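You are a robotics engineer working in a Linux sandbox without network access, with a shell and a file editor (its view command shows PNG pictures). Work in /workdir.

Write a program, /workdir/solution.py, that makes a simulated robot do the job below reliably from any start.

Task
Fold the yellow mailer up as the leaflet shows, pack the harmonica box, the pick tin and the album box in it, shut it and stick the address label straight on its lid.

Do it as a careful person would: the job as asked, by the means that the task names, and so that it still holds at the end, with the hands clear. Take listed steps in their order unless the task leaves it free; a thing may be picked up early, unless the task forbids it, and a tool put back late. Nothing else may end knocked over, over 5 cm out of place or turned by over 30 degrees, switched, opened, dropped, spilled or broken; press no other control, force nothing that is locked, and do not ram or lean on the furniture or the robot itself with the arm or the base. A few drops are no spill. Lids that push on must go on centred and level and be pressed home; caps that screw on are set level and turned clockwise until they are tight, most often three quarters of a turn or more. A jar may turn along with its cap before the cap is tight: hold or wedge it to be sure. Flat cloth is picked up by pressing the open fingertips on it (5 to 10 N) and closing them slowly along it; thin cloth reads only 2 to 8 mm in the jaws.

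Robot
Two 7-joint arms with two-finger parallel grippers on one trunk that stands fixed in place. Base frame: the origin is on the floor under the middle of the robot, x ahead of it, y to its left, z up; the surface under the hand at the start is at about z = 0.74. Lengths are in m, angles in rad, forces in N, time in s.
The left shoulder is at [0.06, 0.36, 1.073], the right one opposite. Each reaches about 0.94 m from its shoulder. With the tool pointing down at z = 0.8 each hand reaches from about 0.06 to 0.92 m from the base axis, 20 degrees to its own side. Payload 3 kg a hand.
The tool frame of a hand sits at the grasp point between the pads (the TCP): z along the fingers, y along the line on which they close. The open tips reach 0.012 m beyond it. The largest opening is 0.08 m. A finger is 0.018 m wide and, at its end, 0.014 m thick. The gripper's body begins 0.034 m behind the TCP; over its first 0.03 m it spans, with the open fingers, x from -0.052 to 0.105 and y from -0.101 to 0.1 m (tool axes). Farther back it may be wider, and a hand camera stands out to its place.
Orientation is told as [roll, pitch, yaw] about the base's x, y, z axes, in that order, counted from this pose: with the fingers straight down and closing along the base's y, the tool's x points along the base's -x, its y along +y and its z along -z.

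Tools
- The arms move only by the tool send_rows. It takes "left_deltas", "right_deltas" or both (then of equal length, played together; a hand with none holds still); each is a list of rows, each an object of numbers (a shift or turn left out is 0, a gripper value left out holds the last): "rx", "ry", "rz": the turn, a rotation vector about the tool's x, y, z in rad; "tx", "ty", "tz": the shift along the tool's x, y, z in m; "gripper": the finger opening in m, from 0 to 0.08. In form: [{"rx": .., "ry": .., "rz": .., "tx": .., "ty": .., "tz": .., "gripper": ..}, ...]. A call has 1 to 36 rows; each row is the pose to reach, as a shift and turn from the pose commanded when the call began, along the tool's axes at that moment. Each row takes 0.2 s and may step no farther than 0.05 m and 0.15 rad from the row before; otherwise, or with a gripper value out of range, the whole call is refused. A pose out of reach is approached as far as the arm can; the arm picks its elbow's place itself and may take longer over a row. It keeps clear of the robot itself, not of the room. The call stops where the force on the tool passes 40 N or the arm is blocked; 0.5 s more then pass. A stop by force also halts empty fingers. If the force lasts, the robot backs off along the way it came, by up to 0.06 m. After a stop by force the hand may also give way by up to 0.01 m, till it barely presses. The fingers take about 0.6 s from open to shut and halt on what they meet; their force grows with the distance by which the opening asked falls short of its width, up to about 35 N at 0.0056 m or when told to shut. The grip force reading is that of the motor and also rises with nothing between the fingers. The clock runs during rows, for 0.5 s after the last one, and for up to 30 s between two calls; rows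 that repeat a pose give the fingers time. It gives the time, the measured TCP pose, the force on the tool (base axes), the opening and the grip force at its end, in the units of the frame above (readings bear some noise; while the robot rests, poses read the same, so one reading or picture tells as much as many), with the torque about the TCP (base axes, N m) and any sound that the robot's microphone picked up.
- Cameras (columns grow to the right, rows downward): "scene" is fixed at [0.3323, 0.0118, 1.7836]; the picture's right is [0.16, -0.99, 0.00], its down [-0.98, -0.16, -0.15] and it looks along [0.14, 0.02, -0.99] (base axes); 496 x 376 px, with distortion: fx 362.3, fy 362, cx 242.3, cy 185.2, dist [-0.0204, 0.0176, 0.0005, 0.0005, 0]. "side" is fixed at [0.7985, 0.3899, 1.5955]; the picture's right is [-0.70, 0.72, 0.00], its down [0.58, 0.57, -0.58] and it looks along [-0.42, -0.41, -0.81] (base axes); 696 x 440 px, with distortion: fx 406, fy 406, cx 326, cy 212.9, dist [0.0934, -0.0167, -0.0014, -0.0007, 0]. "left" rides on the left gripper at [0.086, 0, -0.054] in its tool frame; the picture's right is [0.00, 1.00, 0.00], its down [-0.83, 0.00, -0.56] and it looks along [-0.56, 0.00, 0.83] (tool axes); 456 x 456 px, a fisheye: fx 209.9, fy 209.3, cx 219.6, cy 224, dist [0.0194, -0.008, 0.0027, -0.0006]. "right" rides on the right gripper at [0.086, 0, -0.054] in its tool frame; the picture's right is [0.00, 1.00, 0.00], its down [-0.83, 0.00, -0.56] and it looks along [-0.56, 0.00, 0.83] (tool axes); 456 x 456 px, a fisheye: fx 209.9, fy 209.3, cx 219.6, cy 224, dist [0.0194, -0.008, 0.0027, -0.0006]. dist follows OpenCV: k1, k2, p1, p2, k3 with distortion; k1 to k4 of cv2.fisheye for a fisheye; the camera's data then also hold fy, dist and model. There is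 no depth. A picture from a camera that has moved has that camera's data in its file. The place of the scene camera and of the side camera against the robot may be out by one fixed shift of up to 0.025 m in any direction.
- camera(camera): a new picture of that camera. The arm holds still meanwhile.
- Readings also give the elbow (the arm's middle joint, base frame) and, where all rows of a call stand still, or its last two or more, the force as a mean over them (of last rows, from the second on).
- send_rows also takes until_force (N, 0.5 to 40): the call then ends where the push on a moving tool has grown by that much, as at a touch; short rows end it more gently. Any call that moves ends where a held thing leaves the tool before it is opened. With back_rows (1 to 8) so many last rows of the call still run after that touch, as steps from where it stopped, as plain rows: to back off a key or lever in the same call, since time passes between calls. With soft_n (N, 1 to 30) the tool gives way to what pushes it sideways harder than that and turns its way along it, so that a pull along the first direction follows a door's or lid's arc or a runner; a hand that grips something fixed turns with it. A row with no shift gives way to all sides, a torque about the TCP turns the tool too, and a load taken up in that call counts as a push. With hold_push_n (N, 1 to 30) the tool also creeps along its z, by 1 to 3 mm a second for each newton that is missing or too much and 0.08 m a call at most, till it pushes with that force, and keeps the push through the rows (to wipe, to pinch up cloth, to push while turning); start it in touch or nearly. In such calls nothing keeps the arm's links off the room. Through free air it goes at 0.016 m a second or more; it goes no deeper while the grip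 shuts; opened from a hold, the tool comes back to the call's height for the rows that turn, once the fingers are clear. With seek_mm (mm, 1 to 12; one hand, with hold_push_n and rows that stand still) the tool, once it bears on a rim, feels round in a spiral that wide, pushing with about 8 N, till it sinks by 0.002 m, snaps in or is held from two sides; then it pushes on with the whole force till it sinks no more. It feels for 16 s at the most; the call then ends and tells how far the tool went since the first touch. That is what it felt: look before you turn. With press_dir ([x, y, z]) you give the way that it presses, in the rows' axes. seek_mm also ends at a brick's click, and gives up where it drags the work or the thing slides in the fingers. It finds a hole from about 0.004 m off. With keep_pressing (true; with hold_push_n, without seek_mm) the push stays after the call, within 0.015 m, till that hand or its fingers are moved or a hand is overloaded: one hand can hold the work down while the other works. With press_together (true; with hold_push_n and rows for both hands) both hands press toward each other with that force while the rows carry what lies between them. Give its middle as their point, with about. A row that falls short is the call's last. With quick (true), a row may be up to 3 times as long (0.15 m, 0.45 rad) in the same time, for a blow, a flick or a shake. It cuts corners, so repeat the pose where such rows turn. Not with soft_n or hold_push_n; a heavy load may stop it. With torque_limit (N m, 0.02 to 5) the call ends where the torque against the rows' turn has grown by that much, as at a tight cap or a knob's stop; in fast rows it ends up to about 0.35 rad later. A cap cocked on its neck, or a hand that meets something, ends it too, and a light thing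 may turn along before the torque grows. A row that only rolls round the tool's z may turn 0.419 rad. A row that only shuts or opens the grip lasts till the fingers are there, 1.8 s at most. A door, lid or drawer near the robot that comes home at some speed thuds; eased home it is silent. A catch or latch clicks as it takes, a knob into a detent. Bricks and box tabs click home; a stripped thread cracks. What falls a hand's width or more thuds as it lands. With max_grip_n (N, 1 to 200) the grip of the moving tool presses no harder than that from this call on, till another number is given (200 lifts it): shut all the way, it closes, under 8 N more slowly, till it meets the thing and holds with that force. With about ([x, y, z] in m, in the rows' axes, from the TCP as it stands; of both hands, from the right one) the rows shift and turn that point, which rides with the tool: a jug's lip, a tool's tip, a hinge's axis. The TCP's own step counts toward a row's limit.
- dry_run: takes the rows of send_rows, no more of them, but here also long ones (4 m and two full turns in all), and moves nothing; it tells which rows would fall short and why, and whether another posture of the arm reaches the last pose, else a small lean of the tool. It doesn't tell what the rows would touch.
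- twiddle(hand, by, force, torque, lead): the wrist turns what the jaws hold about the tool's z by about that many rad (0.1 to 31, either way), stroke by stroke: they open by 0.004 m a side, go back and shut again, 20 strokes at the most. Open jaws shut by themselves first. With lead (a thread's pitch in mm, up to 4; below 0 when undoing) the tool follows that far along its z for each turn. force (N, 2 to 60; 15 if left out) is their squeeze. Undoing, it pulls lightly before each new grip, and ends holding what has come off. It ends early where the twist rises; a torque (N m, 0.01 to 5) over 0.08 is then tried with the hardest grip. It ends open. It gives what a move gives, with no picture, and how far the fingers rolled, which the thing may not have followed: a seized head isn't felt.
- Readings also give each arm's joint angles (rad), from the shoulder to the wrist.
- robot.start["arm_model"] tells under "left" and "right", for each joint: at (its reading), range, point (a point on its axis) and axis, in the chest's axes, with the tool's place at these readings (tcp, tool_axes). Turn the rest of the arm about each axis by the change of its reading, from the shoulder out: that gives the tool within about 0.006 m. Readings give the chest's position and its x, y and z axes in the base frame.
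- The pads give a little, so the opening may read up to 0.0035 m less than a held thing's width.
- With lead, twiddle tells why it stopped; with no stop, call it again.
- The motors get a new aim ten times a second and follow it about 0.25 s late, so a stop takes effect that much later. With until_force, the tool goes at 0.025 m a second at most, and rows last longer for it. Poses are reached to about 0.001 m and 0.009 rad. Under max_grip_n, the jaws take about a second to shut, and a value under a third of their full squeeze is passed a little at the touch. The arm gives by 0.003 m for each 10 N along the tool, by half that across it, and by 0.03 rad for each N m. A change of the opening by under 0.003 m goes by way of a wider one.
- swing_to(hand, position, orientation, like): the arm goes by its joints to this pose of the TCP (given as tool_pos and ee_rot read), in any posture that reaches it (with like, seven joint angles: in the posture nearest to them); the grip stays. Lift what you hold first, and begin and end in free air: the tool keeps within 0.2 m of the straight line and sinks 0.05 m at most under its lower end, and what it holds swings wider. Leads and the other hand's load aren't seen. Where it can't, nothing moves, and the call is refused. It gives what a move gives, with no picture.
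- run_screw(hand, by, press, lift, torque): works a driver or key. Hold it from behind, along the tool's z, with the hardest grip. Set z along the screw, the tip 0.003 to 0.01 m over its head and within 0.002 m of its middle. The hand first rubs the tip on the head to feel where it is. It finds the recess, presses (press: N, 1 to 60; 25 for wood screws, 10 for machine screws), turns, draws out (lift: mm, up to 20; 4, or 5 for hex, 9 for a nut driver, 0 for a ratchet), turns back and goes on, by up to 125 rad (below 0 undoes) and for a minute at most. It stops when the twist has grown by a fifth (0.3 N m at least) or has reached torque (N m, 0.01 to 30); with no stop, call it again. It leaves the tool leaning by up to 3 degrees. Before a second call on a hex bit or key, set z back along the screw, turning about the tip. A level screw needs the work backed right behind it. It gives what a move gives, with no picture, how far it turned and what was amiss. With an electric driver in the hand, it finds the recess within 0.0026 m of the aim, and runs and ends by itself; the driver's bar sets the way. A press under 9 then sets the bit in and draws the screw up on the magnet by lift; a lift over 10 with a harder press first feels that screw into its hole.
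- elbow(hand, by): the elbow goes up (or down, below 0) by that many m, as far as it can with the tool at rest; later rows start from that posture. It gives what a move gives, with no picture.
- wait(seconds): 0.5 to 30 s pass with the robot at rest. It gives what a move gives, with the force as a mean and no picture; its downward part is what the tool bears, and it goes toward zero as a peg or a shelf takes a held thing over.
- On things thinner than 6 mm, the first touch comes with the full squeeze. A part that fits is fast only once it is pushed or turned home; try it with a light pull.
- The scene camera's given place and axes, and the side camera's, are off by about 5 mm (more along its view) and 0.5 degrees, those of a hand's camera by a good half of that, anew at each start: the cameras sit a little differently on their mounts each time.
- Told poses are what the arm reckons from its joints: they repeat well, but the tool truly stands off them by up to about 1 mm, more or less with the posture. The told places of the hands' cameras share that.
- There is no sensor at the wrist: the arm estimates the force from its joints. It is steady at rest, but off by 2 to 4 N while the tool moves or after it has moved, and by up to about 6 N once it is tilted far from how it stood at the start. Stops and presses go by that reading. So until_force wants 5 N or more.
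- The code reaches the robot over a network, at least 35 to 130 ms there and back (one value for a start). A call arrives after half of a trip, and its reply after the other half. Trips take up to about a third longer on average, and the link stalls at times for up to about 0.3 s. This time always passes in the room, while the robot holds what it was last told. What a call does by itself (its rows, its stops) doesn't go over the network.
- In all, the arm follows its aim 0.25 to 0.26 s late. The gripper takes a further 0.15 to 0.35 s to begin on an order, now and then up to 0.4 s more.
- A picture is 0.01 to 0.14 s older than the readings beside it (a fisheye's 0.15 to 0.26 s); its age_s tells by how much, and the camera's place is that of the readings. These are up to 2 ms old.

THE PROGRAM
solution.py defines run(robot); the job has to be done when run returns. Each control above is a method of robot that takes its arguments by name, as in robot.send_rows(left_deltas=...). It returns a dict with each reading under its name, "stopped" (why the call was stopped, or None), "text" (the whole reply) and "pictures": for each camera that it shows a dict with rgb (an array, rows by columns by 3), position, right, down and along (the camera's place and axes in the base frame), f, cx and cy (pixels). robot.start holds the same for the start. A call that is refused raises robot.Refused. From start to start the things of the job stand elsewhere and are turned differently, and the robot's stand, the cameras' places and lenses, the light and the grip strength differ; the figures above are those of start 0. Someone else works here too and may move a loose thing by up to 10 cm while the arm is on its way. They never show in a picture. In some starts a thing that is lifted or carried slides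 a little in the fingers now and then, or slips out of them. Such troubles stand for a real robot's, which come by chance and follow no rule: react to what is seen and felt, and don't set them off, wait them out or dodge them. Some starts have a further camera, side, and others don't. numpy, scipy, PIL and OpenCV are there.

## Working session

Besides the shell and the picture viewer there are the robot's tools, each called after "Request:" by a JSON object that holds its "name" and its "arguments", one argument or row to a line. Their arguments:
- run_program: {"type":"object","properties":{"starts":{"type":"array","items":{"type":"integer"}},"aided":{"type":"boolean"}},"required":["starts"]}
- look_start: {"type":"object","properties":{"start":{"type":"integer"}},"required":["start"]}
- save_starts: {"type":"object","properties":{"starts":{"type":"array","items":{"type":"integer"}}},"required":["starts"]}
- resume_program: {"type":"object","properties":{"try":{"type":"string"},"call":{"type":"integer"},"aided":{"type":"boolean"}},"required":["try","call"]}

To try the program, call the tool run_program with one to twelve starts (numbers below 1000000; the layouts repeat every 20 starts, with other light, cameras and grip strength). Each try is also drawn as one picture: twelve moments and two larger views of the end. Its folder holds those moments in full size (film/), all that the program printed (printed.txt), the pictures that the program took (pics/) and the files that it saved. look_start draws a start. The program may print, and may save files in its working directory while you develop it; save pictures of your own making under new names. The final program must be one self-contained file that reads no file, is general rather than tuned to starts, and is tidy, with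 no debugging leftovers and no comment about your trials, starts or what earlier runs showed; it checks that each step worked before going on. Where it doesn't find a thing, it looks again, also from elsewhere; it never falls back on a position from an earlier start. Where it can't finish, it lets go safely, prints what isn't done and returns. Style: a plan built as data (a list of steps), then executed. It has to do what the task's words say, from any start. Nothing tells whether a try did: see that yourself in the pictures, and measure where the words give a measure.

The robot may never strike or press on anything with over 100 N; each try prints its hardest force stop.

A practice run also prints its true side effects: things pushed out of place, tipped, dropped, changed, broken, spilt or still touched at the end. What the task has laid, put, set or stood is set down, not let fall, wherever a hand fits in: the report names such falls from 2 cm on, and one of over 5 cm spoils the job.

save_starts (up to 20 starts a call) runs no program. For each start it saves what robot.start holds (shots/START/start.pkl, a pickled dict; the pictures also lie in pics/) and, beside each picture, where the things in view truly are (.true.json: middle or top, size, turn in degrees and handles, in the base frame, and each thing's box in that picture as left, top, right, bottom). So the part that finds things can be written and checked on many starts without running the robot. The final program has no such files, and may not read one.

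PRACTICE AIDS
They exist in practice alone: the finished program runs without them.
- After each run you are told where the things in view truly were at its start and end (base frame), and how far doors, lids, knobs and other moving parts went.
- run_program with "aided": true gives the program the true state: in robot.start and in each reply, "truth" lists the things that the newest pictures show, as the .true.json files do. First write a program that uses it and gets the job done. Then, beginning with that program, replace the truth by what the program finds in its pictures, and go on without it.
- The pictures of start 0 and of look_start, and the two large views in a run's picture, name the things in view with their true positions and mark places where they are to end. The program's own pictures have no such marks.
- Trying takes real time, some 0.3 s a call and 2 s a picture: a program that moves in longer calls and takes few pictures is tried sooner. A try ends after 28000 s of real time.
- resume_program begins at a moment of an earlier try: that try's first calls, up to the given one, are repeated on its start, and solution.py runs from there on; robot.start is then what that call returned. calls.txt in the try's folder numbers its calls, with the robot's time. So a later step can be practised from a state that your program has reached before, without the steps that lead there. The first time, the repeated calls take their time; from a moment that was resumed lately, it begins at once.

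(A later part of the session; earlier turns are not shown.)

```bash
cd /workdir; cat p/3_arms.py
```

```text
# ---------------------------------------------------------------- moving

WORLD = Frame(0, 0, 0)
HIGH = 320
SHOULDER = {hand: np.array([60.0, 360 * SIDE[hand]]) for hand in HANDS}


def reach(hand, points):
    return np.linalg.norm(np.asarray(points)[..., :2] - SHOULDER[hand], axis=-1)


def bearing(hand, point):
    """How far the arm turns inward to reach a point."""
    x, y = point[:2] - SHOULDER[hand]
    return -SIDE[hand] * np.degrees(np.arctan2(y, x))


def within_reach(hand, point, least, most):
    """The nearest spot that lies so far from the shoulder."""
    radius = reach(hand, point)
    return SHOULDER[hand] + (point[:2] - SHOULDER[hand]) * np.clip(radius, least, most) / radius


def wrist_roll(hand, pose):
    """How far the wrist is rolled from the middle of its range."""
    azimuth = np.degrees(np.arctan2(pose.axes[1, 0], pose.axes[0, 0]))
    return wrap(azimuth - SIDE[hand] * (135 - bearing(hand, pose.point)))


def turn_between(a, b):
    return Rotation.from_matrix(a.axes.T @ b.axes).as_rotvec()


def blend(a, b, part):
    axes = a.axes @ Rotation.from_rotvec(part * turn_between(a, b)).as_matrix()
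    return Pose(a.point + part * (b.point - a.point), axes, a.opening + part * (b.opening - a.opening))


def shifted(pose, shift):
    return pose._replace(point=pose.point + shift)


def at_height(pose, height):
    return shifted(pose, (0, 0, height + TIP[2] - pose.point[2]))


def no_lower(pose, z):
    return shifted(pose, (0, 0, max(0, z - pose.point[2])))


class Arms:
    """Moves the hands along lists of poses, and keeps the newest readings."""

    def __init__(self, robot):
        self.robot, self.reading = robot, robot.wait(seconds=0.5)
        self.aim, self.clicks = {hand: self.pose(hand) for hand in HANDS}, 0
        self.table_corner = np.array([240, -270])

    def pose(self, hand):
        axes = Rotation.from_euler("xyz", self.reading[f"{hand}_ee_rot"]).as_matrix() @ down(180)
        return Pose(1000 * np.array(self.reading[f"{hand}_tool_pos"]) - TABLE, axes,
                    np.clip(1000 * self.reading[f"{hand}_gripper_width"], 0, 80))

    def lag(self, hand):
        """How far what the hand presses on keeps it from its aim."""
        return self.pose(hand).point - self.aim[hand].point

    def course(self, paths, step, turn):
        """Rows of poses that take each hand through its path, in step with the other."""
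        rows = [{hand: self.aim[hand] for hand in paths}]
        for k in range(max(map(len, paths.values()))):
            legs = {}
            for hand, path in paths.items():
                a, b = rows[-1][hand], path[min(k, len(path) - 1)]
                legs[hand] = a, b._replace(opening=a.opening if b.opening is None else b.opening)
            count = max(max(np.linalg.norm(b.point - a.point) / step, abs(b.opening - a.opening) / step,
                            np.degrees(np.linalg.norm(turn_between(a, b))) / turn, 1) for a, b in legs.values())
            rows += [{hand: blend(*leg, part) for hand, leg in legs.items()}
                     for part in np.linspace(0, 1, int(np.ceil(count)) + 1)[1:]]
        return rows[1:]

    def delta(self, hand, pose):
        aim = self.aim[hand]
        values = np.r_[(pose.point - aim.point) @ aim.axes / 1000, turn_between(aim, pose), pose.opening / 1000]
        return dict(zip(("tx", "ty", "tz", "rx", "ry", "rz", "gripper"), map(float, values)))

    def play(self, rows, **options):
        while rows:
            batch = rows[:36]
            deltas = {f"{hand}_deltas": [self.delta(hand, row[hand]) for row in batch] for hand in batch[0]}
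            self.reading = self.robot.send_rows(**deltas, **options)
            self.clicks += self.reading["text"].count("click")
            stopped = self.reading["stopped"] or ""
            last_row = re.search(r"row (\d+)", stopped)
            done = np.clip(int(last_row[1]), 1, len(batch)) if last_row else len(batch)
            self.aim.update(batch[done - 1])
            if stopped or "out of reach" in self.reading["text"]:
                short = max(np.linalg.norm(self.lag(hand)) for hand in batch[0])
                self.aim.update({hand: self.pose(hand)._replace(opening=self.aim[hand].opening) for hand in batch[0]})
                need("left the tool" in stopped or not stopped and short < 5, stopped or "a pose was out of reach")
            rows = rows[done:]

    def move(self, paths, step=40, turn=8, hold=0, **options):
        """Follow the paths at so many mm and degrees a row, then hold still for some rows."""
        rows = self.course({hand: [path] if isinstance(path, Pose) else path for hand, path in paths.items()},
                           step, turn)
        self.play(rows + rows[-1:] * hold, **options)

    def overhang(self, pose):
        """How far the wrist is out toward the table's right side, where a lamp's shade is overhead."""
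        ahead, left = (pose.point - 270 * pose.axes[:, 2])[:2] - self.table_corner
        return max(0, ahead - left - 280)

    def ceiling(self, pose):
        return HIGH + TIP[2] - min(self.overhang(pose), 110)

    def raised(self, pose):
        return shifted(at_height(pose, HIGH), np.array([-0.6, 0.4, 0]) * self.overhang(pose))

    def travel(self, goals, step=40):
        """Cross over to above the goals, as high as may be and rolling each wrist the way it can, and descend."""
        paths = {}
        for hand, goal in goals.items():
            start = self.aim[hand]
            over = no_lower(goal, min(start.point[2], self.ceiling(goal)))
            roll = wrist_roll(hand, over) - wrist_roll(hand, start)
            paths[hand] = [Pose((start.point + over.point) / 2, rz(roll / 2) @ start.axes), over, goal]
        self.move(paths, step)

    def rise(self):
        """Lift the hands, keeping them from folding in toward the shoulders."""
        paths = {}
        for hand, aim in self.aim.items():
            if aim.point[2] < HIGH:
                eased = aim._replace(point=np.r_[within_reach(hand, aim.point, 330, 760), aim.point[2] + 30])
                paths[hand] = [eased, no_lower(eased, self.ceiling(eased)), self.raised(eased)]
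        if paths:
            self.move(paths)

    def grip(self, hand, opening, hold=3, **options):
        """Set the jaws and give the opening that they come to."""
        self.play([{hand: self.aim[hand]._replace(opening=opening)}] * (1 + hold), **options)
        return self.pose(hand).opening

    def pinches_card(self, hand):
        return 1 < self.pose(hand).opening < 6

    def pinch_card(self, hand, name):
        self.grip(hand, 0)
        need(self.pinches_card(hand), f"the {name} is not in the jaws")

    def set_down(self, hand, lowest):
        """Lower the hand till what it holds bears on something."""
        with suppress(Setback):
            self.move({hand: at_height(self.aim[hand], lowest)}, 2, until_force=7)

    def wait(self, seconds):
        self.reading = self.robot.wait(seconds=seconds)

    def swing(self, hand, pose, posture):
        """Go by the joints to a pose, in about this posture turned toward it."""
        like = np.array(posture) + np.radians([bearing(hand, pose.point)] + [0] * 6)
        self.reading = self.robot.swing_to(
            hand=hand, position=((pose.point + TABLE) / 1000).tolist(), like=like.tolist(),
            orientation=Rotation.from_matrix(pose.axes @ down(180)).as_euler("xyz").tolist())
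        self.aim[hand] = (self.pose(hand) if self.reading["stopped"] else pose)._replace(opening=self.aim[hand].opening)
        need(not self.reading["stopped"], self.reading["stopped"])

    def stand(self, hand, x, y):
        """Go high over a spot, with the elbow up and the camera toward the robot. The arm draws in to swing aside."""
        goal = self.raised(WORLD((x, y, 0), down(180)))
        aside = {bearing(hand, pose.point) < -30 for pose in (self.aim[hand], goal)}
        for pose in [self.raised(WORLD((380, 360 * SIDE[hand], 0), down(180)))] * (len(aside) - 1) + [goal]:
            if not np.allclose(pose.point, self.aim[hand].point):
                self.swing(hand, pose, (0, -0.35, 0, 2.45, 0, 1.05, 0))
```

```bash
cd /workdir; cat p/6_fold.py
```

```text
# ---------------------------------------------------------------- folding
# A crease springs back by about a third, so each is folded well beyond square and held there.

SET_TIME = 5
FRONT_HINGE, BACK_HINGE = np.array([0, -56.5, 1.5]), np.array([0, 56.5, 1.5])
SIDE_FINGER = (0, 47, 12)
TABS = 2


def slide_blank(job, goal):
    """Slide and turn the flat blank with a shut fingertip in each of two opposite notches."""
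    arms, route, levels = job.arms, blank_route(job.box, goal), dict.fromkeys(HANDS, 0)

    def stretch(notch):
        """As much of the route as keeps the left hand's notch on the left and within its reach."""
        return list(takewhile(lambda frame: (frame.axes @ notch)[1] > 56 and reach(LEFT, frame.world(notch)) < 775, route))

    def merit(notch, azimuths):
        bodies = ground(HAND, [Frame(*job.box.world(SIDE[hand] * notch)[:2], azimuths[hand]) for hand in HANDS], 12)
        return min(len(stretch(notch)), 7), -(bodies & job.obstacles).sum(), len(stretch(notch))

    def finger(frame, hand, gap=1.0, height=1.4):
        axes = down(azimuths[hand] - frame.yaw)
        spot = (137, 58) + np.abs(axes[:2, :2]) @ (8.5, 13.5) + gap
        return frame((*(SIDE[hand] * np.sign(notch[:2]) * spot), levels[hand] + height), axes)

    notch, azimuths = max(((np.array([x, y, 0]), {LEFT: azimuth, RIGHT: 180}) for azimuth in (180, 220, 140)
                           for x in (148, -148) for y in (71, -71)), key=lambda choice: merit(*choice))
    frames = stretch(notch)
    need(frames, "the blank is out of reach")
    arms.travel({hand: finger(frames[0], hand, 9, 8) for hand in HANDS})
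    arms.move({hand: finger(frames[0], hand, 9, -1.5) for hand in HANDS}, 0.5)
    levels.update({hand: arms.lag(hand)[2] - 1.5 for hand in HANDS})
    need(max(levels.values()) < 2, "a fingertip stands on the blank")
    arms.move({hand: [finger(frames[0], hand, 9), finger(frames[0], hand)] for hand in HANDS}, 3)
    job.carried_to = frames[-1]
    arms.move({hand: [finger(frame, hand) for frame in frames] for hand in HANDS}, 9)
    arms.move({hand: [finger(frames[-1], hand, 7), finger(frames[-1], hand, 7, 20)] for hand in HANDS}, 8)


def raise_front_wall(job):
    """Hold the base down, pick the wall's edge up by friction, get a finger under it and fold it over."""
    arms, box = job.arms, job.box

    def holder(height):
        return box((0, 48, height), rx(-22) @ down(90), (8, 0, 12), 70)

    def picker(y, z, roll=0):
        return box((-25, y, z), rz(-5) @ ry(roll) @ down(-90), (-8.5, 25, 12), 40)

    def lifter(y, z, depth=0, tilt=0, roll=9):
        return box((25, y, z), rz(3) @ rx(tilt) @ ry(roll) @ down(-90), (-8.5, -25, 12 - depth))

    def under(angle, depth, tilt, roll, push):
        c, s = cos_sin(angle)
        return lifter(edge + 71 * (1 - c) + push, 1.5 + 71 * s, depth, tilt, roll)

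    arms.travel({RIGHT: holder(30), LEFT: picker(-134, 27)})
    arms.move({RIGHT: holder(8), LEFT: picker(-134, 5)}, 8)
    arms.move({RIGHT: holder(-1.8), LEFT: picker(-134, -1.5)}, 1)
    level = arms.lag(LEFT)[2] - 1.2
    arms.move({LEFT: [picker(-134, level), picker(-124, level)]}, 1.5)
    edge = -124 + (arms.lag(LEFT) @ box.axes)[1]
    arms.move({LEFT: [picker(edge + 3, level), picker(edge + 4, level + 9.5, 9)]}, 2)
    arms.move({LEFT: lifter(edge + 4, level + 1.6)}, 2, 2.9)
    arms.move({LEFT: [under(10, 9, 8, 9, 3), under(16, 11, 18, 9, 2), under(25, 14, 25, 9, 0)]}, 3)
    arms.move({LEFT: [under(40, 18, 25, 5, -1), under(60, 20, 25, 0, -1)]
               + [on_front(box, angle) for angle in (80, 100, 115, 131)]}, 6)
    arms.wait(SET_TIME)
    arms.move({LEFT: [on_front(box, angle) for angle in (110, 85, 60)] + [box((0, -150, 150), down(-90))]}, 15)


def on_front(box, angle, tilt=27, height=56, x=0):
    """Fingertips on the outside of the front wall."""
    return box(FRONT_HINGE + rx(-angle) @ (x, -height, -1.5), rx(tilt) @ down(-90), (-8.5, 0, 12))


def break_back_crease(job):
    """Hold the back wall flat and swing the base up by the front wall, so that this crease gives and no other."""
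    arms, box = job.arms, job.box

    def pinch(base=0, lean=14):
        return box(BACK_HINGE + rx(-base) @ (0, -113, 0) + rx(lean) @ (25, 0, 55), rx(lean) @ down(0), TCP)

    def holder(y, z):
        return box((0, y, z), rx(-50) @ down(-90), (-8, 0, 12), 70)

    arms.travel({LEFT: box((25, -85, 150), rx(14) @ down(0), TCP, 60), RIGHT: holder(190, 150)})
    arms.move({LEFT: pinch(), RIGHT: holder(88, 10)}, 25)
    arms.pinch_card(LEFT, "front wall")
    arms.move({RIGHT: holder(88, -3)}, 2)
    arms.move({LEFT: [pinch(angle) for angle in np.linspace(0, 72, 8)]}, 8)
    arms.wait(4)
    arms.move({LEFT: [pinch(angle) for angle in (60, 48, 35)]}, 10)
    arms.move({RIGHT: [holder(88, 30), holder(130, 130), holder(200, 220)]}, 15)
    arms.move({LEFT: [pinch(24), pinch(12), pinch(), pinch(0, 0), pinch(0, -15), pinch(0, -33)]}, 10)
    arms.wait(4)
    arms.move({LEFT: [pinch(0, -15), pinch(0, 0), pinch()]}, 10)
    arms.grip(LEFT, 60)


def hold_side_chain(arms, box, hand, other_goal):
    """Press the near side wall flat on the table, while the other hand gets ready."""
    def holder(height):
        return box((172, 0, height), ry(22) @ down(0), (8, 0, 12), 76)
    arms.travel({hand: holder(35), OTHER[hand]: other_goal})
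    arms.move({hand: holder(10)}, 9)
    arms.move({hand: holder(-3)}, 2)


def raise_back_wall(job):
    """Get under the lid's end, lift it upright and fold the back wall over."""
    arms, box = job.arms, job.box

    def behind(angle, height, tilt):
        corner = 8.5 * np.clip((180 - tilt - angle) / 10, -1, 1)
        return box(BACK_HINGE + rx(angle) @ (45, height, -1.5), rx(-tilt) @ down(-90), (corner, 0, 12))

    hold_side_chain(arms, box, LEFT, behind(35, 310, 60))
    arms.move({RIGHT: [behind(15, 290, 70), behind(13, 240, 72)]}, 25)
    arms.move({RIGHT: [behind(25, 205, 75), behind(42, 172, 78), behind(60, 170, 78), behind(78, 170, 78),
                       behind(84, 64, 75), behind(100, 65, 57)]}, 15)
    arms.move({RIGHT: [behind(*spot, 45) for spot in np.linspace((112, 67), (146, 53), 4)]}, 6)
    arms.wait(SET_TIME + 1)
    arms.move({RIGHT: [behind(120, 60, 50), behind(100, 60, 60), behind(82, 66, 75), behind(76, 190, 78),
                       behind(62, 290, 40)]}, 15)


def square_front_wall(job):
    """Fold the front wall nearly flat on the base, so that it comes to rest upright."""
    arms, box = job.arms, job.box
    push = partial(on_front, box, height=62, x=-35)
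    ready = box((-35, -150, 130), down(-90))
    hold_side_chain(arms, box, RIGHT, ready)
    arms.move({LEFT: push(45, height=72)}, 25)
    arms.move({LEFT: [push(angle, height=58) for angle in (60, 80, 100, 120)] + [push(135, 20)]}, 8)
    arms.move({LEFT: [push(145, 15), push(160, 15)]}, 1.2)
    arms.wait(SET_TIME + 1)
    arms.move({LEFT: [push(angle, 20) for angle in (140, 120, 100, 80, 65)] + [ready]}, 8)


def front_corner(box, lift=0, lean=0):
    """A pinch on the left end of the front wall."""
    return box(FRONT_HINGE + rx(lean) @ (-66, 0, 56.5) + (0, 0, lift), rx(lean) @ ry(-22) @ down(180), TCP)


def take_front_corner(arms, box, hand):
    arms.travel({hand: front_corner(box, 60)._replace(opening=60)})
    arms.move({hand: front_corner(box)}, 20)
    arms.pinch_card(hand, "front wall")


def front_middle(box, lift=0, y=0):
    """A pinch on the front wall that keeps the hand between the lid's wings."""
    return box(FRONT_HINGE + (-30, y, 56 + lift), down(180), TCP)


def take_front_middle(job):
    arms, box, y = job.arms, job.box, -62 * cos_sin(job.fold("front"))[0]
    arms.travel({LEFT: front_middle(box, 60, -80)._replace(opening=44)})
    arms.move({LEFT: [front_middle(box, 40, y), front_middle(box, 0, y)]}, 20)
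    arms.move({LEFT: front_middle(box)._replace(opening=20)}, 8)
    arms.pinch_card(LEFT, "front wall")


def leave_front_middle(arms, box):
    arms.grip(LEFT, 40)
    arms.move({LEFT: [front_middle(box, 37), front_middle(box, 60, -100)]}, 20)


def bring_mailer(job, name):
    """Move the mailer to a station: slid while it is flat, carried by its front wall later."""
    arms, goal = job.arms, job.stations[name]
    if job.fold("front") < 45:
        return slide_blank(job, goal)
    job.stand_aside(RIGHT)
    take_front_middle(job)
    job.carried_to = goal
    arms.move({LEFT: [front_middle(frame, 3) for frame in frames_between(job.box, goal)]}, 16)
    arms.move({LEFT: front_middle(goal)}, 1.5)
    leave_front_middle(arms, goal)


def fold_ears(job, hand):
    """Fold in both ears on this hand's side while the other hand holds the front wall."""
    arms, box, holder = job.arms, job.box.mirror(hand == LEFT), OTHER[hand]

    def on_front_ear(angle, z=53):
        return box(rz(angle) @ (40, -11, z) + (85, -56.5, 0), down(-90), SIDE_FINGER, 80)

    def from_side(x, near, far, z=16):
        return box((x, (near + far) / 2, z), ry(55) @ down(180), opening=far - near)

    take_front_corner(arms, box, holder)
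    arms.travel({hand: on_front_ear(-50, 100)})
    arms.move({hand: on_front_ear(-50)}, 20)
    arms.move({hand: [on_front_ear(angle) for angle in np.linspace(-25, 158, 9)]}, 8)
    arms.wait(SET_TIME)
    arms.move({hand: [on_front_ear(133), on_front_ear(108), on_front_ear(83), on_front_ear(83, 100)]}, 10)
    arms.move({hand: [box((210, 0, 150), ry(20) @ down(225)), from_side(195, -2, 72, 80), from_side(155, -2, 72, 20)]})
    arms.move({hand: [from_side(x, -2, far) for x, far in ((133, 72), (133, 58), (131, 44), (122, 28), (109, 22), (87, 22))]}, 5)
    arms.move({hand: [from_side(85, 22, 22)] * 3 + [from_side(64, 23, 23), from_side(64, 35, 35)]}, 5)
    arms.wait(SET_TIME)
    arms.move({hand: [from_side(64, 23, 23), from_side(105, 23, 23), from_side(195, 23, 23, 80)]}, 10)
    arms.move({hand: box((250, 0, 200), ry(20) @ down(225)), holder: front_corner(box, lean=-1.5)})
    arms.grip(holder, 50)


def on_flap(box, back, lid=0, flap=0, out=0, tip=0, pivot=0):
    """A pinch on the flap at these fold angles, with the mailer tipped about a line at x = pivot."""
    point = BACK_HINGE + rx(back) @ ((-52 - pivot, 71, 0) + rx(lid) @ ((0, 109.5, 0) + rx(flap) @ (0, 49.5 + out, 0)))
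    axes = ry(-tip) @ rx(back + lid + flap - 90) @ ry(-17) @ down(180)
    return box(ry(-tip) @ point + (pivot, 0, 0), axes, TCP)


def take_flap(job, box, hand):
    """Put the open jaws over the flap, wherever it leans, and shut them while righting it."""
    angles, upright = [job.fold(name) for name in ("back", "lid", "flap")], on_flap(box, 85)
    job.arms.travel({hand: Pose(on_flap(box, *angles, out=50).point, upright.axes, 76)})
    job.arms.move({hand: Pose(on_flap(box, *angles).point, upright.axes)}, 15)
    job.arms.move({hand: upright._replace(opening=14)}, 10)
    job.arms.pinch_card(hand, "flap")


def raise_side(job, box, hand):
    """Tip the mailer by its flap to get under the side wall, raise the wall and lean its free end inward."""
    arms, holder = job.arms, OTHER[hand]
    pivot, full_tip = (-89.5, 27) if job.fold(f"{holder} outer") > 30 else (-236, 19)

    def tipped(part):
        return on_flap(box, 82, 1, 1, tip=part * full_tip, pivot=pivot)

    def outer_face(x, z, tilt, opening=0):
        return box((x, -12, z), ry(tilt) @ down(-90), (0, opening / 2 + 14, 12), opening)

    def under(part, angle, radius, tilt):
        x, _, z = ry(-part * full_tip) @ (ry(-angle) @ (radius, 0, 0) + (88 - pivot, 0, 0))
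        return outer_face(x + pivot, z, tilt)

    arms.travel({hand: outer_face(250, 190, 30)})
    arms.move({holder: [tipped(0), tipped(0.5), tipped(1)],
               hand: [outer_face(250, 180, 35), outer_face(260, 160, 50), under(1, -9, 185, 72)]}, 20)
    arms.move({hand: under(1, -9, 130, 72)}, 15)
    lowering = ((1, 0, 130, 72), (0.75, 12, 130, 68), (0.5, 26, 128, 60), (0.25, 42, 126, 50), (0, 58, 124, 40))
    arms.move({holder: [tipped(row[0]) for row in lowering], hand: [under(*row) for row in lowering]}, 8, 4.6)
    arms.move({hand: [under(0, 75, 120, 30), under(0, 92, 116, 20)]}, 10)
    # With the back wall leaning, its ear lifts the wall top so that the tabs pass over the base.
    arms.move({holder: on_flap(box, 78)}, 5)
    arms.move({hand: [outer_face(68, 112, 20), outer_face(52, 110, 20, 76)]}, 6)


def roll_side(job, hand):
    """Raise this hand's side wall, roll it over the ears and press its tabs home with the palm."""
    arms, box, holder = job.arms, job.box.mirror(hand == LEFT), OTHER[hand]

    def astride(x, z, tilt, opening):
        return box((x, -12, z), ry(tilt) @ down(-90), (0, -opening / 2, 12), opening)

    def over(x, z, opening=None):
        return box((x, -12, z), down(-90), opening=opening)

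    def close():
        """Jaws that lean inward lift the inner wall's tabs as they shut."""
        arms.move({hand: [astride(91, 40, 0, 30), astride(91, 42, -10, 28), astride(91, 41, -7, 12)]}, 3, 3.4, hold=5)
        arms.move({hand: over(84.5, 37, 8)}, 3, 3.4, hold=15)
        return arms.pose(hand).opening < 11.5

    def press(heights):
        """Press harder and harder till the tabs click."""
        for height in takewhile(lambda _: arms.clicks < TABS, heights):
            arms.move({hand: over(84, height)}, 0.7, hold=5)
            if arms.lag(hand)[2] > 13.5:
                return

    take_flap(job, box, holder)
    arms.clicks = 0
    if job.fold(f"{hand} outer") < 44:
        raise_side(job, box, hand)
        arms.move({hand: astride(118, 58, 35, 74)}, 3, 3.4)
    else:
        arms.travel({hand: astride(260, 60, 50, 60)})
        arms.move({hand: astride(127, 48, 50, 60), holder: on_flap(box, 78)}, 8)
        arms.move({hand: astride(100, 55, 45, 64)}, 3, 3.4)
    arms.move({hand: [astride(92, 58, 35, 45), astride(91, 50, 15, 36)]}, 3, 3.4)
    need(any(close() for _ in range(5)), "the side wall does not close")
    arms.move({hand: over(74, 37, 34)}, 5, hold=2)
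    arms.move({holder: on_flap(box, 89, 1.3, 1.3)}, 5)
    for _ in range(3):
        arms.move({hand: over(84, 33, 12)}, 3)
        if arms.grip(hand, 0, hold=8, max_grip_n=7) < 11.5:
            press((27, 24, 21, 19, 17.5, 16, 14.5))
        arms.move({hand: over(84, 31, 22)}, hold=5, max_grip_n=200)
        arms.move({hand: over(84, 17)}, 1, hold=8)
        arms.move({hand: over(84, 33)}, 3)
        if arms.clicks:
            job.latched.add(hand)
            break
        close()
    arms.grip(hand, 30)
    arms.move({holder: on_flap(box, 87)}, 5)
    arms.move({hand: [over(84, 95), box((215, -40, 170), down(-90))]}, 20)
    arms.grip(holder, 60)


def fold_wing(job, hand):
    """Fold in the lid's wing on this hand's side while the other hand holds the flap."""
    arms, box, holder = job.arms, job.box.mirror(hand == LEFT), OTHER[hand]
    axes = ry(25) @ down(-90)

    def on_wing(angle, radius=48):
        return box(rz(-angle) @ (radius, 11, 142) + (77, 61, 0), axes, SIDE_FINGER)

    clear = box((200, -10, 175), axes, SIDE_FINGER, 80)
    take_flap(job, box, holder)
    arms.travel({hand: clear})
    arms.move({hand: [on_wing(-25, 100), on_wing(-20, 52)], holder: on_flap(box, 88)})
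    arms.move({hand: [on_wing(*spot) for spot in np.linspace((0, 52), (166, 44), 8)]}, 7)
    arms.wait(SET_TIME)
    arms.move({hand: [on_wing(141), on_wing(116), on_wing(86), clear]}, 10)
    arms.grip(holder, 60)


def bend_lid_back(job):
    """Lay the lid back out of the hands' way, which also creases the flap."""
    arms, box, mirrored = job.arms, job.box, job.box.mirror()
    take_front_middle(job)
    take_flap(job, mirrored, RIGHT)
    arms.move({RIGHT: [on_flap(mirrored, 88, 2 - angle, angle) for angle in np.linspace(10, 95, 8)]}, 6)
    arms.wait(SET_TIME)
    arms.move({RIGHT: [on_flap(mirrored, 88, 2 - angle, angle) for angle in (80, 66, 52)]}, 8)
    arms.grip(RIGHT, 50)
    leave_front_middle(arms, box)


LID_HINGE = BACK_HINGE + (0, 0, 71)


def raise_lid(job):
    """Push the lid upright from behind while the front wall is held."""
    arms, box = job.arms, job.box.mirror()

    def behind(angle, height, tilt):
        return box(LID_HINGE + (0, 2, 0) + rx(angle) @ (0, 1.5, height), rx(-tilt) @ down(180), (0, -54, 12), 80)

    take_front_middle(job)
    arms.travel({RIGHT: box((0, 260, 220), rx(-30) @ down(180))})
    arms.move({RIGHT: behind(-68, 122, 52)})
    arms.move({RIGHT: [behind(angle, 98, 62) for angle in (-55, -40, -25, -10, 3)]}, 6)
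    arms.wait(4)
    arms.move({RIGHT: box((0, 190, 140), rx(-50) @ down(180))}, 8)
    leave_front_middle(arms, job.box)


def shut_lid(job):
    """Steer the flap in behind the front wall, with the other hand as a backstop, and press the lid down."""
    arms, box = job.arms, job.box.mirror()

    def backstop(angle, low=17):
        """One finger on the back wall, the other on the lid."""
        c, s = cos_sin(angle)
        along = np.sqrt(80 ** 2 - (low * s) ** 2) - low * c
        tilt = np.degrees(np.arctan2(along * c + low, along * s))
        return box(LID_HINGE + (0, 2, 1 - low), rx(-tilt) @ down(180), (0, 40, 12), 80)

    def on_lid(angle):
        return box(LID_HINGE + rx(angle) @ (0, 1.5, 86), rx(-2) @ down(180), (0, -47, 12), 80)

    def steer(lid, flap, tilt, along=38, off=0):
        corner = 8.5 * np.clip((90 + tilt - lid - flap) / 10, -1, 1)
        point = LID_HINGE + rx(lid) @ ((0, 0, 109.5) + rx(flap) @ (0, 1.5 + off, along + 8.5 + corner))
        return box(point, rx(tilt) @ down(-90), (corner, 0, 12), 50)

    lid, flap = job.fold("lid"), job.fold("flap")
    arms.travel({RIGHT: box((0, 190, 140), rx(-50) @ down(180), opening=80), LEFT: steer(lid, flap, 0, 53, 22)})
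    arms.move({RIGHT: box((0, 110, 70), rx(-58) @ down(180), (0, 40, 12))})
    arms.move({LEFT: [steer(lid, flap, 0), steer(10, 60, 0), steer(24, 72, 5), steer(34, 86, 15)]}, 6)
    arms.move({RIGHT: backstop(34)}, 6)
    arms.move({LEFT: [steer(40, 102, 25), steer(46, 116, 32)], RIGHT: [backstop(40), backstop(46)]}, 3)
    arms.move({LEFT: [steer(54, 116, 35), steer(60, 116, 35), steer(60, 114, 35, off=3)],
               RIGHT: [backstop(54), backstop(61), backstop(70)]}, 3)
    arms.move({LEFT: [steer(60, 114, 35, 36, 28), box((0, -200, 170), down(-90))]}, 10)
    arms.move({RIGHT: [backstop(78, 14), on_lid(90)]}, 2)
    arms.move({RIGHT: on_lid(93)}, 1)
    arms.wait(SET_TIME + 1)
    arms.move({RIGHT: box((0, 15, 110), down(180))}, 5)
```

```bash
cd /workdir; cat p/1_geom.py p/2_see.py
```

```text
"""Fold the yellow mailer, pack three things in it, shut it and stick the label on its lid.

Lengths are in mm and angles in degrees; heights count from the table top.
The mailer's frame sits under the middle of its base, with y toward the lid's hinge.
"""
import re
from collections import namedtuple
from contextlib import suppress
from functools import partial
from itertools import takewhile

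import cv2
import numpy as np
from scipy.optimize import least_squares
from scipy.spatial.transform import Rotation

LEFT, RIGHT = HANDS = ("left", "right")
OTHER = {LEFT: RIGHT, RIGHT: LEFT}
SIDE = {LEFT: 1, RIGHT: -1}
TABLE = np.array([0.0, 0.0, 740.0])


class Setback(Exception):
    """A step did not go as it should."""


def need(condition, trouble):
    if not condition:
        raise Setback(trouble)


# ---------------------------------------------------------------- poses

Pose = namedtuple("Pose", "point axes opening", defaults=[None])
TCP, TIP = (0, 0, 0), (0, 0, 12)
FLIP_X, FLIP_Y = np.diag([-1.0, 1, 1]), np.diag([1.0, -1, 1])


def cos_sin(angle):
    return np.cos(np.radians(angle)), np.sin(np.radians(angle))


def wrap(angle, period=360):
    return (angle + period / 2) % period - period / 2


def rx(angle):
    c, s = cos_sin(angle)
    return np.array([[1, 0, 0], [0, c, -s], [0, s, c]])


def ry(angle):
    c, s = cos_sin(angle)
    return np.array([[c, 0, s], [0, 1, 0], [-s, 0, c]])


def rz(angle):
    c, s = cos_sin(angle)
    return np.array([[c, -s, 0], [s, c, 0], [0, 0, 1]])


def down(azimuth):
    """Tool axes with the fingers straight down and the hand camera toward this azimuth."""
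    return rz(azimuth) @ np.diag([1.0, -1, -1])


class Frame:
    """A level frame on the table. In a mirrored one, a motion serves the other side."""

    def __init__(self, x, y, yaw, mirrored=False):
        self.x, self.y, self.yaw, self.mirrored = x, y, yaw, mirrored
        self.origin = np.array([x, y, 0.0])
        self.axes = rz(yaw) @ FLIP_X if mirrored else rz(yaw)

    @classmethod
    def of(cls, state):
        return cls(state["x"], state["y"], state["yaw"])

    def mirror(self, mirrored=True):
        return Frame(self.x, self.y, self.yaw, mirrored)

    def world(self, points):
        return np.asarray(points, float) @ self.axes.T + self.origin

    def local(self, points):
        return (np.asarray(points, float) - self.origin) @ self.axes

    def __call__(self, point, axes, at=TIP, opening=None):
        """The pose that puts the tool's point `at` on a point of this frame."""
        flip = FLIP_Y if self.mirrored else np.eye(3)
        return Pose(self.world(point - axes @ np.array(at, float)), self.axes @ axes @ flip, opening)

    def near(self, other, distance, angle, period=360):
        return np.linalg.norm(self.origin - other.origin) < distance and abs(wrap(self.yaw - other.yaw, period)) < angle

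    def toward(self, goal, part, pivot=(0, 0, 0)):
        """The frame part of the way to goal, with the pivot on a straight line."""
        yaw = self.yaw + part * wrap(goal.yaw - self.yaw)
        point = (1 - part) * self.world(pivot) + part * goal.world(pivot)
        return Frame(*(point - rz(yaw) @ pivot)[:2], yaw, self.mirrored)


# ---------------------------------------------------------------- shapes

def rectangle(x0, x1, y0, y1):
    return [(x0, y0), (x1, y0), (x1, y1), (x0, y1)]


def symmetric(half):
    """An outline from its half at positive x."""
    return half + [(-x, y) for x, y in reversed(half)]


class Plate:
    """A convex plate that may fold on its parent; folds lists the edges that are creases."""

    def __init__(self, corners, folds=(), parent=None, hinge=(0, 0), turn=None, step=7):
        self.corners, self.folds, self.parent, self.turn = corners, folds, parent, turn
        self.hinge = np.array([*hinge, 0.0])
        starts = np.c_[corners, np.zeros(len(corners))]
        runs = np.roll(starts, -1, 0) - starts
        lengths = np.linalg.norm(runs, axis=1)
        normals = np.cross(runs, [0, 0, 1]) / lengths[:, None]
        self.normals = normals * np.sign(normals[0] @ (starts[0] - starts.mean(0)))
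        self.limits = (self.normals * starts).sum(1)
        counts = np.ceil(lengths / step).astype(int)
        edge = np.repeat(np.arange(len(corners)), counts)
        along = np.concatenate([(np.arange(n) + 0.5) / n for n in counts])
        self.rim = starts[edge] + along[:, None] * runs[edge]
        self.outward, self.creased = self.normals[edge], np.isin(edge, folds)


class Shape:
    """Hinged plates of one thickness. A state holds x, y, z, yaw and the plates' angles."""

    def __init__(self, plates, thickness, tint, solid=False):
        self.plates, self.half, self.tint, self.solid = plates, thickness / 2, tint, solid
        self.creased = np.concatenate([p.creased for p in plates.values()])

    def placed(self, state):
        """The origin and axes of each plate's middle plane."""
        axes = rz(state["yaw"]) @ rx(state.get("pitch", 0)) @ ry(state.get("roll", 0))
        places = {None: (np.array([state["x"], state["y"], state.get("z", 0) + self.half]), axes)}
        for name, plate in self.plates.items():
            origin, axes = places[plate.parent]
            turned = axes @ plate.turn(state[name]) if state.get(name) else axes
            places[name] = origin + (axes - turned) @ plate.hinge, turned
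        del places[None]
        return places

    def rims(self, state):
        return [self.plates[name].rim @ axes.T + origin for name, (origin, axes) in self.placed(state).items()]

    def first_hit(self, places, eye, points):
        """How far behind each point the ray from the eye first meets a plate."""
        rays = points - eye
        nearest = np.full(len(points), np.inf)
        for name, (origin, axes) in places.items():
            plate, start, run = self.plates[name], (eye - origin) @ axes, rays @ axes
            part = -start[2] / (run[:, 2] + 1e-9)
            inside = ((start + part[:, None] * run) @ plate.normals.T < plate.limits).all(1)
            nearest = np.where(inside & (part > 0), np.minimum(nearest, part), nearest)
        return (nearest - 1) * np.linalg.norm(rays, axis=1)

    def edges(self, state, eye):
        """For each rim point: whether it shows, where exactly, which way is out, and whether card lies behind it."""
        places = self.placed(state)
        rim = np.vstack(self.rims(state))
        outward = np.vstack([p.outward @ places[n][1].T for n, p in self.plates.items()])
        face = np.vstack([np.tile(places[n][1][:, 2], (len(p.rim), 1)) for n, p in self.plates.items()])
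        sight = (eye - rim) / np.linalg.norm(eye - rim, axis=1, keepdims=True)
        face *= np.sign((face * sight).sum(1, keepdims=True))
        facing, edgewise = (face * sight).sum(1, keepdims=True), (outward * sight).sum(1, keepdims=True)
        across = (facing * outward - edgewise * face) / np.hypot(facing, edgewise)
        if self.solid:
            return np.ones(len(rim), bool), -np.sign(edgewise) * face * self.half, across, np.zeros(len(rim), bool)
        offset = self.half * np.where(self.creased[:, None], across, face)
        bare = self.first_hit(places, eye, rim + offset - across) > -2
        behind = self.first_hit(places, eye, rim + offset + 4.5 * across)
        outline = bare & (facing[:, 0] > 0.12) & np.isinf(behind)
        beside = self.first_hit(places, eye, rim - 6 * across)
        cut = (~self.creased & (edgewise[:, 0] > 0.6) & np.isfinite(behind + beside) & (behind > 12)
               & (self.first_hit(places, eye, rim + outward) > -2))
        return outline | cut, np.where(cut[:, None], self.half * across, offset), across, cut


def mailer_plates():
    plates = {
        "base": Plate(rectangle(-88, 88, -56.5, 56.5), range(4)),
        "front": Plate(rectangle(-85, 85, -127.5, -56.5), (1, 2, 3), "base", (0, -56.5), lambda a: rx(-a)),
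        "back": Plate(rectangle(-85, 85, 56.5, 127.5), range(4), "base", (0, 56.5), rx),
        "lid": Plate(rectangle(-77, 77, 127.5, 237), range(4), "back", (0, 127.5), rx),
        "flap": Plate(symmetric([(72, 237), (72, 287), (66, 297.5), (55, 301.5)]), [7], "lid", (0, 237), rx),
    }
    ear = [(85, 60), (137, 60), (137, 110.5), (112, 124), (85, 126)]
    wing = [(77, 130), (95, 134), (110, 143), (125, 157), (138.5, 176), (138.5, 209), (77, 230)]
    for side, sign in ((LEFT, -1), (RIGHT, 1)):
        for name, corners, folds, parent in (
                ("front ear", [(x, -y) for x, y in ear], [4], "front"),
                ("back ear", ear, [4], "back"),
                ("outer", rectangle(88, 159.3, -58, 58), (1, 3), "base"),
                ("top", rectangle(159.3, 166.2, -54, 54), (1, 3), f"{side} outer"),
                ("inner", [(166.2, -54), (236, -52), (236, 52), (166.2, 54)], [3], f"{side} top"),
                ("wing", wing, [6], "lid")):
            corners = [(sign * x, y) for x, y in corners]
            plates[f"{side} {name}"] = Plate(corners, folds, parent, corners[0], lambda a, s=sign: ry(-s * a))
    return plates


def yellowness(rgb):
    return rgb @ np.float32([0, 1, -1.25])


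def redness(rgb):
    """Nil on the table and on the card, in light and shade alike, and high on the things to pack."""
    return rgb @ np.float32([230, -352, 145]) / (rgb.sum(-1) + 45)


def whiteness(rgb):
    return rgb[..., 2]


Item = namedtuple("Item", "length width height colour")
ITEMS = {"pick tin": Item(57, 44, 16, "orange"),
         "album box": Item(85, 40, 16, "purple"),
         "harmonica box": Item(106, 32, 20, "red")}
MAILER = Shape(mailer_plates(), 3, yellowness)
LABEL = Shape({"label": Plate(rectangle(-31.5, 31.5, -44.7, 44.7), step=3)}, 0, whiteness, solid=True)
SHAPES = {name: Shape({name: Plate(rectangle(-l / 2, l / 2, -w / 2, w / 2), step=3)}, h, redness, solid=True)
          for name, (l, w, h, _) in ITEMS.items()}
FEEDER_TOP = 75
FEEDER = rectangle(-60, 60, -20, 98)


# ---------------------------------------------------------------- seeing

CELL = 4
MAP_CORNER = np.array([40.0, -720.0])
MAP = np.stack(np.mgrid[:240, :360], -1) * CELL + MAP_CORNER


class View:
    """A picture of a hand camera. Its mount is a small shift and turn that corrects the told place."""

    def __init__(self, hand, picture, tool, mount):
        self.hand, self.lens = hand, picture
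        self.told_eye = 1000 * np.array(picture["position"]) - TABLE
        self.told_axes = np.array([picture[key] for key in ("right", "down", "along")]).T
        self.set_mount(mount)
        self.rgb = cv2.GaussianBlur(np.asarray(picture["rgb"], np.float32), (0, 0), 0.8)
        self.valid = self.unhidden(tool)
        self.colours = self.classify()
        self.cuts = cv2.morphologyEx(200 * (self.rgb[..., 2] + 3) / (self.rgb[..., 1] + 12), cv2.MORPH_TOPHAT, np.ones((5, 5)))
        self.card = (1.3 * self.colours["yellow"] - 0.7 * self.colours["table"] - 0.3 * self.valid)[::2, ::2]

    def set_mount(self, mount):
        self.eye = self.told_eye + self.told_axes @ mount[:3]
        self.axes = self.told_axes @ Rotation.from_rotvec(np.radians(mount[3:])).as_matrix()

    def spread(self, angle):
        return angle * np.polyval([*self.lens["dist"][::-1], 1], angle ** 2)

    def unhidden(self, tool):
        """The pixels inside the lens's circle that the camera's own hand leaves free."""
        rows, columns = np.indices(self.rgb.shape[:2])
        x, y = (columns - self.lens["cx"]) / self.lens["f"], (rows - self.lens["cy"]) / self.lens["fy"]
        radius, angles = np.hypot(x, y) + 1e-9, np.linspace(0, 1.7, 50)
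        angle = np.interp(radius, self.spread(angles), angles)
        rays = np.dstack([x, y, radius / np.tan(angle)]) @ self.axes.T @ tool.axes
        eye = (self.eye - tool.point) @ tool.axes
        free = radius * self.lens["f"] < 0.49 * len(rows)
        for plane in (21, 10, 0, -10):
            hits = eye + rays * (plane - eye[0]) / np.minimum(rays[..., :1], -1e-6)
            out, depth = np.abs(hits[..., 1]) - tool.opening / 2, hits[..., 2]
            finger = (depth < 15) & (out > -3) & (out < np.clip(13 - 0.9 * depth, 18, 36))
            free &= (depth > -30) if plane > 10 else ~finger
        return free

    def classify(self):
        """Masks of the colours, told apart by hue after the cast seen on the table is taken out."""
        red, green, blue = np.moveaxis(np.log(cv2.GaussianBlur(self.rgb, (0, 0), 0.8) + 4), -1, 0)
        a, b = red - green, green - blue
        plain = self.valid & (np.abs(a) < 0.14) & (np.abs(b - 0.25) < 0.25)
        plain = plain if plain.any() else self.valid
        a -= np.clip(np.median(a[plain]), -0.07, 0.07)
        b -= np.clip(np.median(b[plain]) - 0.2, -0.1, 0.1)
        light = blue - np.median(blue[plain])
        masks = {"yellow": (b > 0.8) & (a > 0.1) & (a < 0.25 + 0.16 * b),
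                 "orange": (b > 0.5) & (a > 0.3 + 0.16 * b) & (a < 0.3 + 0.5 * b),
                 "red": (a > 0.27 + 0.7 * b) & (b > 0.1 - 0.5 * a) & (b > -0.12),
                 "purple": (a > 0.12) & (b < np.maximum(0.06 - 0.5 * a, -0.15)),
                 "table": (a > -0.13) & (a < 0.02 + 0.3 * b) & (np.abs(b - 0.37) < 0.33) & (np.abs(light + 0.1) < 0.7),
                 "white": np.clip(3 * light - 0.3, 0, 1) * (np.abs(a - 0.12) < 0.13) * (np.abs(b - 0.25) < 0.25),
                 "dark": np.clip(-2 * light, 0, 1) * (np.abs(a) < 0.2) * (b > -0.15)}
        return {name: mask * self.valid for name, mask in masks.items()}

    def project(self, points):
        x, y, z = np.moveaxis((points - self.eye) @ self.axes, -1, 0)
        radius = np.hypot(x, y) + 1e-9
        scale = self.spread(np.minimum(np.arctan2(radius, z), 1.7)) / radius
        return np.stack([self.lens["cx"] + self.lens["f"] * x * scale,
                         self.lens["cy"] + self.lens["fy"] * y * scale], -1)

    @staticmethod
    def sample(image, pixels):
        return cv2.remap(np.asarray(image, np.float32), np.float32(pixels), None, cv2.INTER_LINEAR)

    def fill(self, outlines, shrink=1):
        mask = np.zeros(self.rgb[::shrink, ::shrink, 0].shape, np.uint8)
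        for outline in outlines:
            pixels = np.round(self.project(outline) * 16 / shrink).astype(np.int32)
            cv2.fillPoly(mask, [pixels], 1, shift=4)
        return mask > 0


def from_above(views, colour, height):
    """A map of the share of the views that see this colour on a level plane."""
    points = np.dstack([MAP, np.full(MAP.shape[:2], height)])
    seen, coloured = 0, 0
    for view in views:
        pixels = view.project(points)
        seen += view.sample(view.valid, pixels)
        coloured += view.sample(view.colours[colour], pixels)
    return coloured / np.maximum(seen, 1)


def stencil(outlines, yaw, radius):
    """Outlines turned by yaw and drawn to the map's scale about its middle cell."""
    cells = int(radius / CELL)
    image = np.zeros((2 * cells + 1,) * 2, np.uint8)
    for outline in outlines:
        corners = np.array(outline, float)[:, :2] @ rz(yaw)[:2, :2].T / CELL + cells
        cv2.fillPoly(image, [np.round(corners[:, ::-1] * 16).astype(np.int32)], 1, shift=4)
    return image.astype(np.float32)


def correlate(image, kernel):
    return cv2.filter2D(image.astype(np.float32), -1, kernel, borderType=cv2.BORDER_CONSTANT)


def match_outline(share, shape, yaws, allowed=1, count=3):
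    """The few distinct places where a flat shape best covers a colour that ends around it."""
    outlines = [plate.corners for plate in shape.plates.values()]
    radius = np.linalg.norm(np.vstack(outlines), axis=1).max() + 30
    scores, found = [], []
    for yaw in yaws:
        inside = stencil(outlines, yaw, radius)
        around = cv2.dilate(inside, np.ones((9, 9))) - inside
        scores.append(correlate(share, inside / inside.sum() - around / around.sum()) * allowed)
    scores = np.array(scores)
    while len(found) < count and scores.max() > 0.2:
        turn, row, column = np.unravel_index(scores.argmax(), scores.shape)
        x, y = MAP[row, column]
        found.append({"x": x, "y": y, "yaw": float(yaws[turn])})
        scores[:, np.linalg.norm(MAP - (x, y), axis=2) < 11] = 0
    return found


Match = namedtuple("Match", "view index offset normal pixel strength")


def match_edges(view, shape, state, reach):
    """Look up to reach pixels across each visible edge for where the colour ends or the card's cut shows."""
    shows, offset, across, cut = shape.edges(state, view.eye)
    points = np.vstack(shape.rims(state)) + offset
    pixel = view.project(points)
    normal = view.project(points + np.cross(points - view.eye, across) * 1e-3) - pixel
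    normal = normal[:, ::-1] * (1, -1) / (np.linalg.norm(normal, axis=1, keepdims=True) + 1e-9)
    shifts = np.arange(-reach - 1.5, reach + 1.6, 0.5)
    line = pixel[:, None] + shifts[:, None] * normal[:, None]
    index = np.flatnonzero(shows & (view.sample(view.valid, line).min(1) > 0.99))
    profile = shape.tint(view.sample(view.rgb, line))
    drop = np.where(cut[:, None], view.sample(view.cuts, line)[:, 2:-2], profile[:, :-4] - profile[:, 4:])[index]
    shifts = shifts[3:-3]
    peaks = np.where((drop[:, 1:-1] >= drop[:, :-2]) & (drop[:, 1:-1] > drop[:, 2:]), drop[:, 1:-1], 0)
    best = (peaks * np.exp(-0.5 * (shifts / reach) ** 2)).argmax(1)
    rows = np.arange(len(index))
    before, at, after = (drop[rows, best + k] for k in range(3))
    shift = shifts[best] + np.clip(0.25 * (after - before) / np.maximum(2 * at - before - after, 1e-3), -0.5, 0.5)
    strength = np.clip((peaks[rows, best] - 4) / 6, 0, 1)
    return Match(view, index, offset[index], normal[index], pixel[index] + shift[:, None] * normal[index], strength)


def misses(match, rim):
    return ((match.view.project(rim[match.index] + match.offset) - match.pixel) * match.normal).sum(1)


def fit(views, shape, state, spread, reaches=(8, 4, 2.5), mounts=None):
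    """Adjust the state's entries named in spread, and the mounts if given, till the edges agree."""
    names = list(spread)
    scale = np.r_[list(spread.values()), [3, 3, 3, 0.4, 0.4, 0.4] * len(mounts or ())]
    start = np.array([state.get(name, 0) for name in names])

    def apply(steps):
        values = steps * scale
        if mounts:
            mounts.update(zip(list(mounts), values[len(names):].reshape(-1, 6)))
            for view in views:
                view.set_mount(mounts[view.hand])
        return {**state, **dict(zip(names, start + values[:len(names)]))}

    def errors(steps, matches, softness):
        rim = np.vstack(shape.rims(apply(steps)))
        error = np.concatenate([misses(match, rim) for match in matches]) / softness
        weight = np.concatenate([match.strength for match in matches]) * softness
        return np.r_[weight * np.sign(error) * np.sqrt(np.log1p(error ** 2)), steps]

    steps = np.zeros(len(scale))
    for reach in reaches:
        current = apply(steps)
        matches = [match_edges(view, shape, current, reach) for view in views]
        steps = least_squares(errors, steps, args=(matches, reach / 4), method="lm", ftol=1e-4).x
    return apply(steps)


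def borne_out(views, shape, state):
    """For each point of the visible edges, how clearly the pictures show an edge there."""
    rim = np.vstack(shape.rims(state))
    matches = [match_edges(view, shape, state, 2.5) for view in views]
    return np.concatenate([match.strength * (np.abs(misses(match, rim)) < 1.5) for match in matches])


def support(views, shape, state):
    found = borne_out(views, shape, state)
    return found.sum() / (len(found) + 4)


def find_table(views):
    """A map of the table top: the hull of the largest patch of its colour."""
    patches = cv2.morphologyEx(np.uint8(from_above(views, "table", 0) > 0.6), cv2.MORPH_OPEN, np.ones((7, 7)))
    joined = patches | cv2.dilate(np.uint8(from_above(views, "yellow", 0) > 0.5), np.ones((5, 5)))
    _, labels, stats, _ = cv2.connectedComponentsWithStats(joined)
    need(len(stats) > 1, "the table is not in sight")
    cells = np.argwhere((labels == 1 + stats[1:, cv2.CC_STAT_AREA].argmax()) & (patches > 0))
    return cv2.fillConvexPoly(np.zeros_like(patches), cv2.convexHull(np.int32(cells[:, ::-1])), 1)


def best_fit(views, shape, guesses, least=0.55):
    """The guess that the pictures bear out best once it is fitted, or None."""
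    states = [fit(views, shape, guess, {"x": 15, "y": 15, "yaw": 10}) for guess in guesses]
    shares = [support(views, shape, state) for state in states]
    return states[np.argmax(shares)] if max(shares, default=0) > least else None


def find_blank(views):
    """The state of the mailer while it lies flat, or None."""
    return best_fit(views, MAILER, match_outline(from_above(views, "yellow", 3), MAILER, range(0, 360, 6)))


def card_covered(views, state):
    rims = MAILER.rims(state)
    return sum(view.card[view.fill(rims, 2)].sum() for view in views)


def agreement(views, state):
    return card_covered(views, state) + 6 * (borne_out(views, MAILER, state) - 0.5).sum()


def shift_onto_card(views, state):
    """Slide and turn the mailer's outline, in ever finer steps, to where it covers the card best."""
    for size in (48, 24, 12, 6, 3):
        while True:
            moves = [{**state, name: state[name] + sign * size * scale}
                     for name, scale in (("x", 1), ("y", 1), ("yaw", 0.4)) for sign in (1, -1)]
            best = max([state] + moves, key=partial(card_covered, views))
            if best is state:
                break
            state = best
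    return state


def sweep_folds(views, state, names, score):
    """Set each of these folds to the angle that scores best, near ones preferred."""
    for name in names:
        angles = sorted(np.r_[state.get(name, 0), -72:145:5], key=lambda angle: abs(angle - state.get(name, 0)))
        scores = [score(views, {**state, name: angle}) - rank for rank, angle in enumerate(angles)]
        state = {**state, name: angles[np.argmax(scores)]}
    return state


def track_mailer(views, guesses, loose, soft):
    """The mailer's state near one of the guesses, or None. Loose folds may be anywhere, soft ones a little off."""
    spread = {"x": 15, "y": 15, "yaw": 8, **dict.fromkeys(soft, 3), **dict.fromkeys(loose, 8)}
    states = []
    for guess in guesses:
        state = sweep_folds(views, shift_onto_card(views, guess), loose, card_covered)
        state = fit(views, MAILER, shift_onto_card(views, state), spread)
        states.append(fit(views, MAILER, sweep_folds(views, state, loose, agreement), spread, (4, 2.5)))
        if support(views, MAILER, states[-1]) > 0.85:
            return states[-1]
    best = max(states, key=partial(agreement, views))
    return best if support(views, MAILER, best) > 0.55 else None


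def find_item(views, name, table, z=0):
    """The state of an item that lies flat at about this height, or None."""
    share = from_above(views, ITEMS[name].colour, z + ITEMS[name].height - 4)
    share = cv2.morphologyEx(share, cv2.MORPH_CLOSE, np.ones((5, 5))) * cv2.dilate(table, np.ones((3, 3)))
    guesses = match_outline(share, SHAPES[name], range(0, 180, 10), cv2.erode(table, np.ones((5, 5))))
    return best_fit(views, SHAPES[name], [{**guess, "z": z} for guess in guesses], 0.45)


def find_label(views):
    """The label's state on its dark feeder, which juts it out toward the robot, or None."""
    white, dark = (from_above(views, colour, FEEDER_TOP) for colour in ("white", "dark"))
    white = cv2.morphologyEx(white, cv2.MORPH_CLOSE, np.ones((5, 5)))
    guesses = match_outline(white, LABEL, range(-180, 0, 8), cv2.blur(dark, (33, 33)) > 0.12, 5)
    return best_fit(views, LABEL, [{**guess, "z": FEEDER_TOP} for guess in guesses], 0.65)
```

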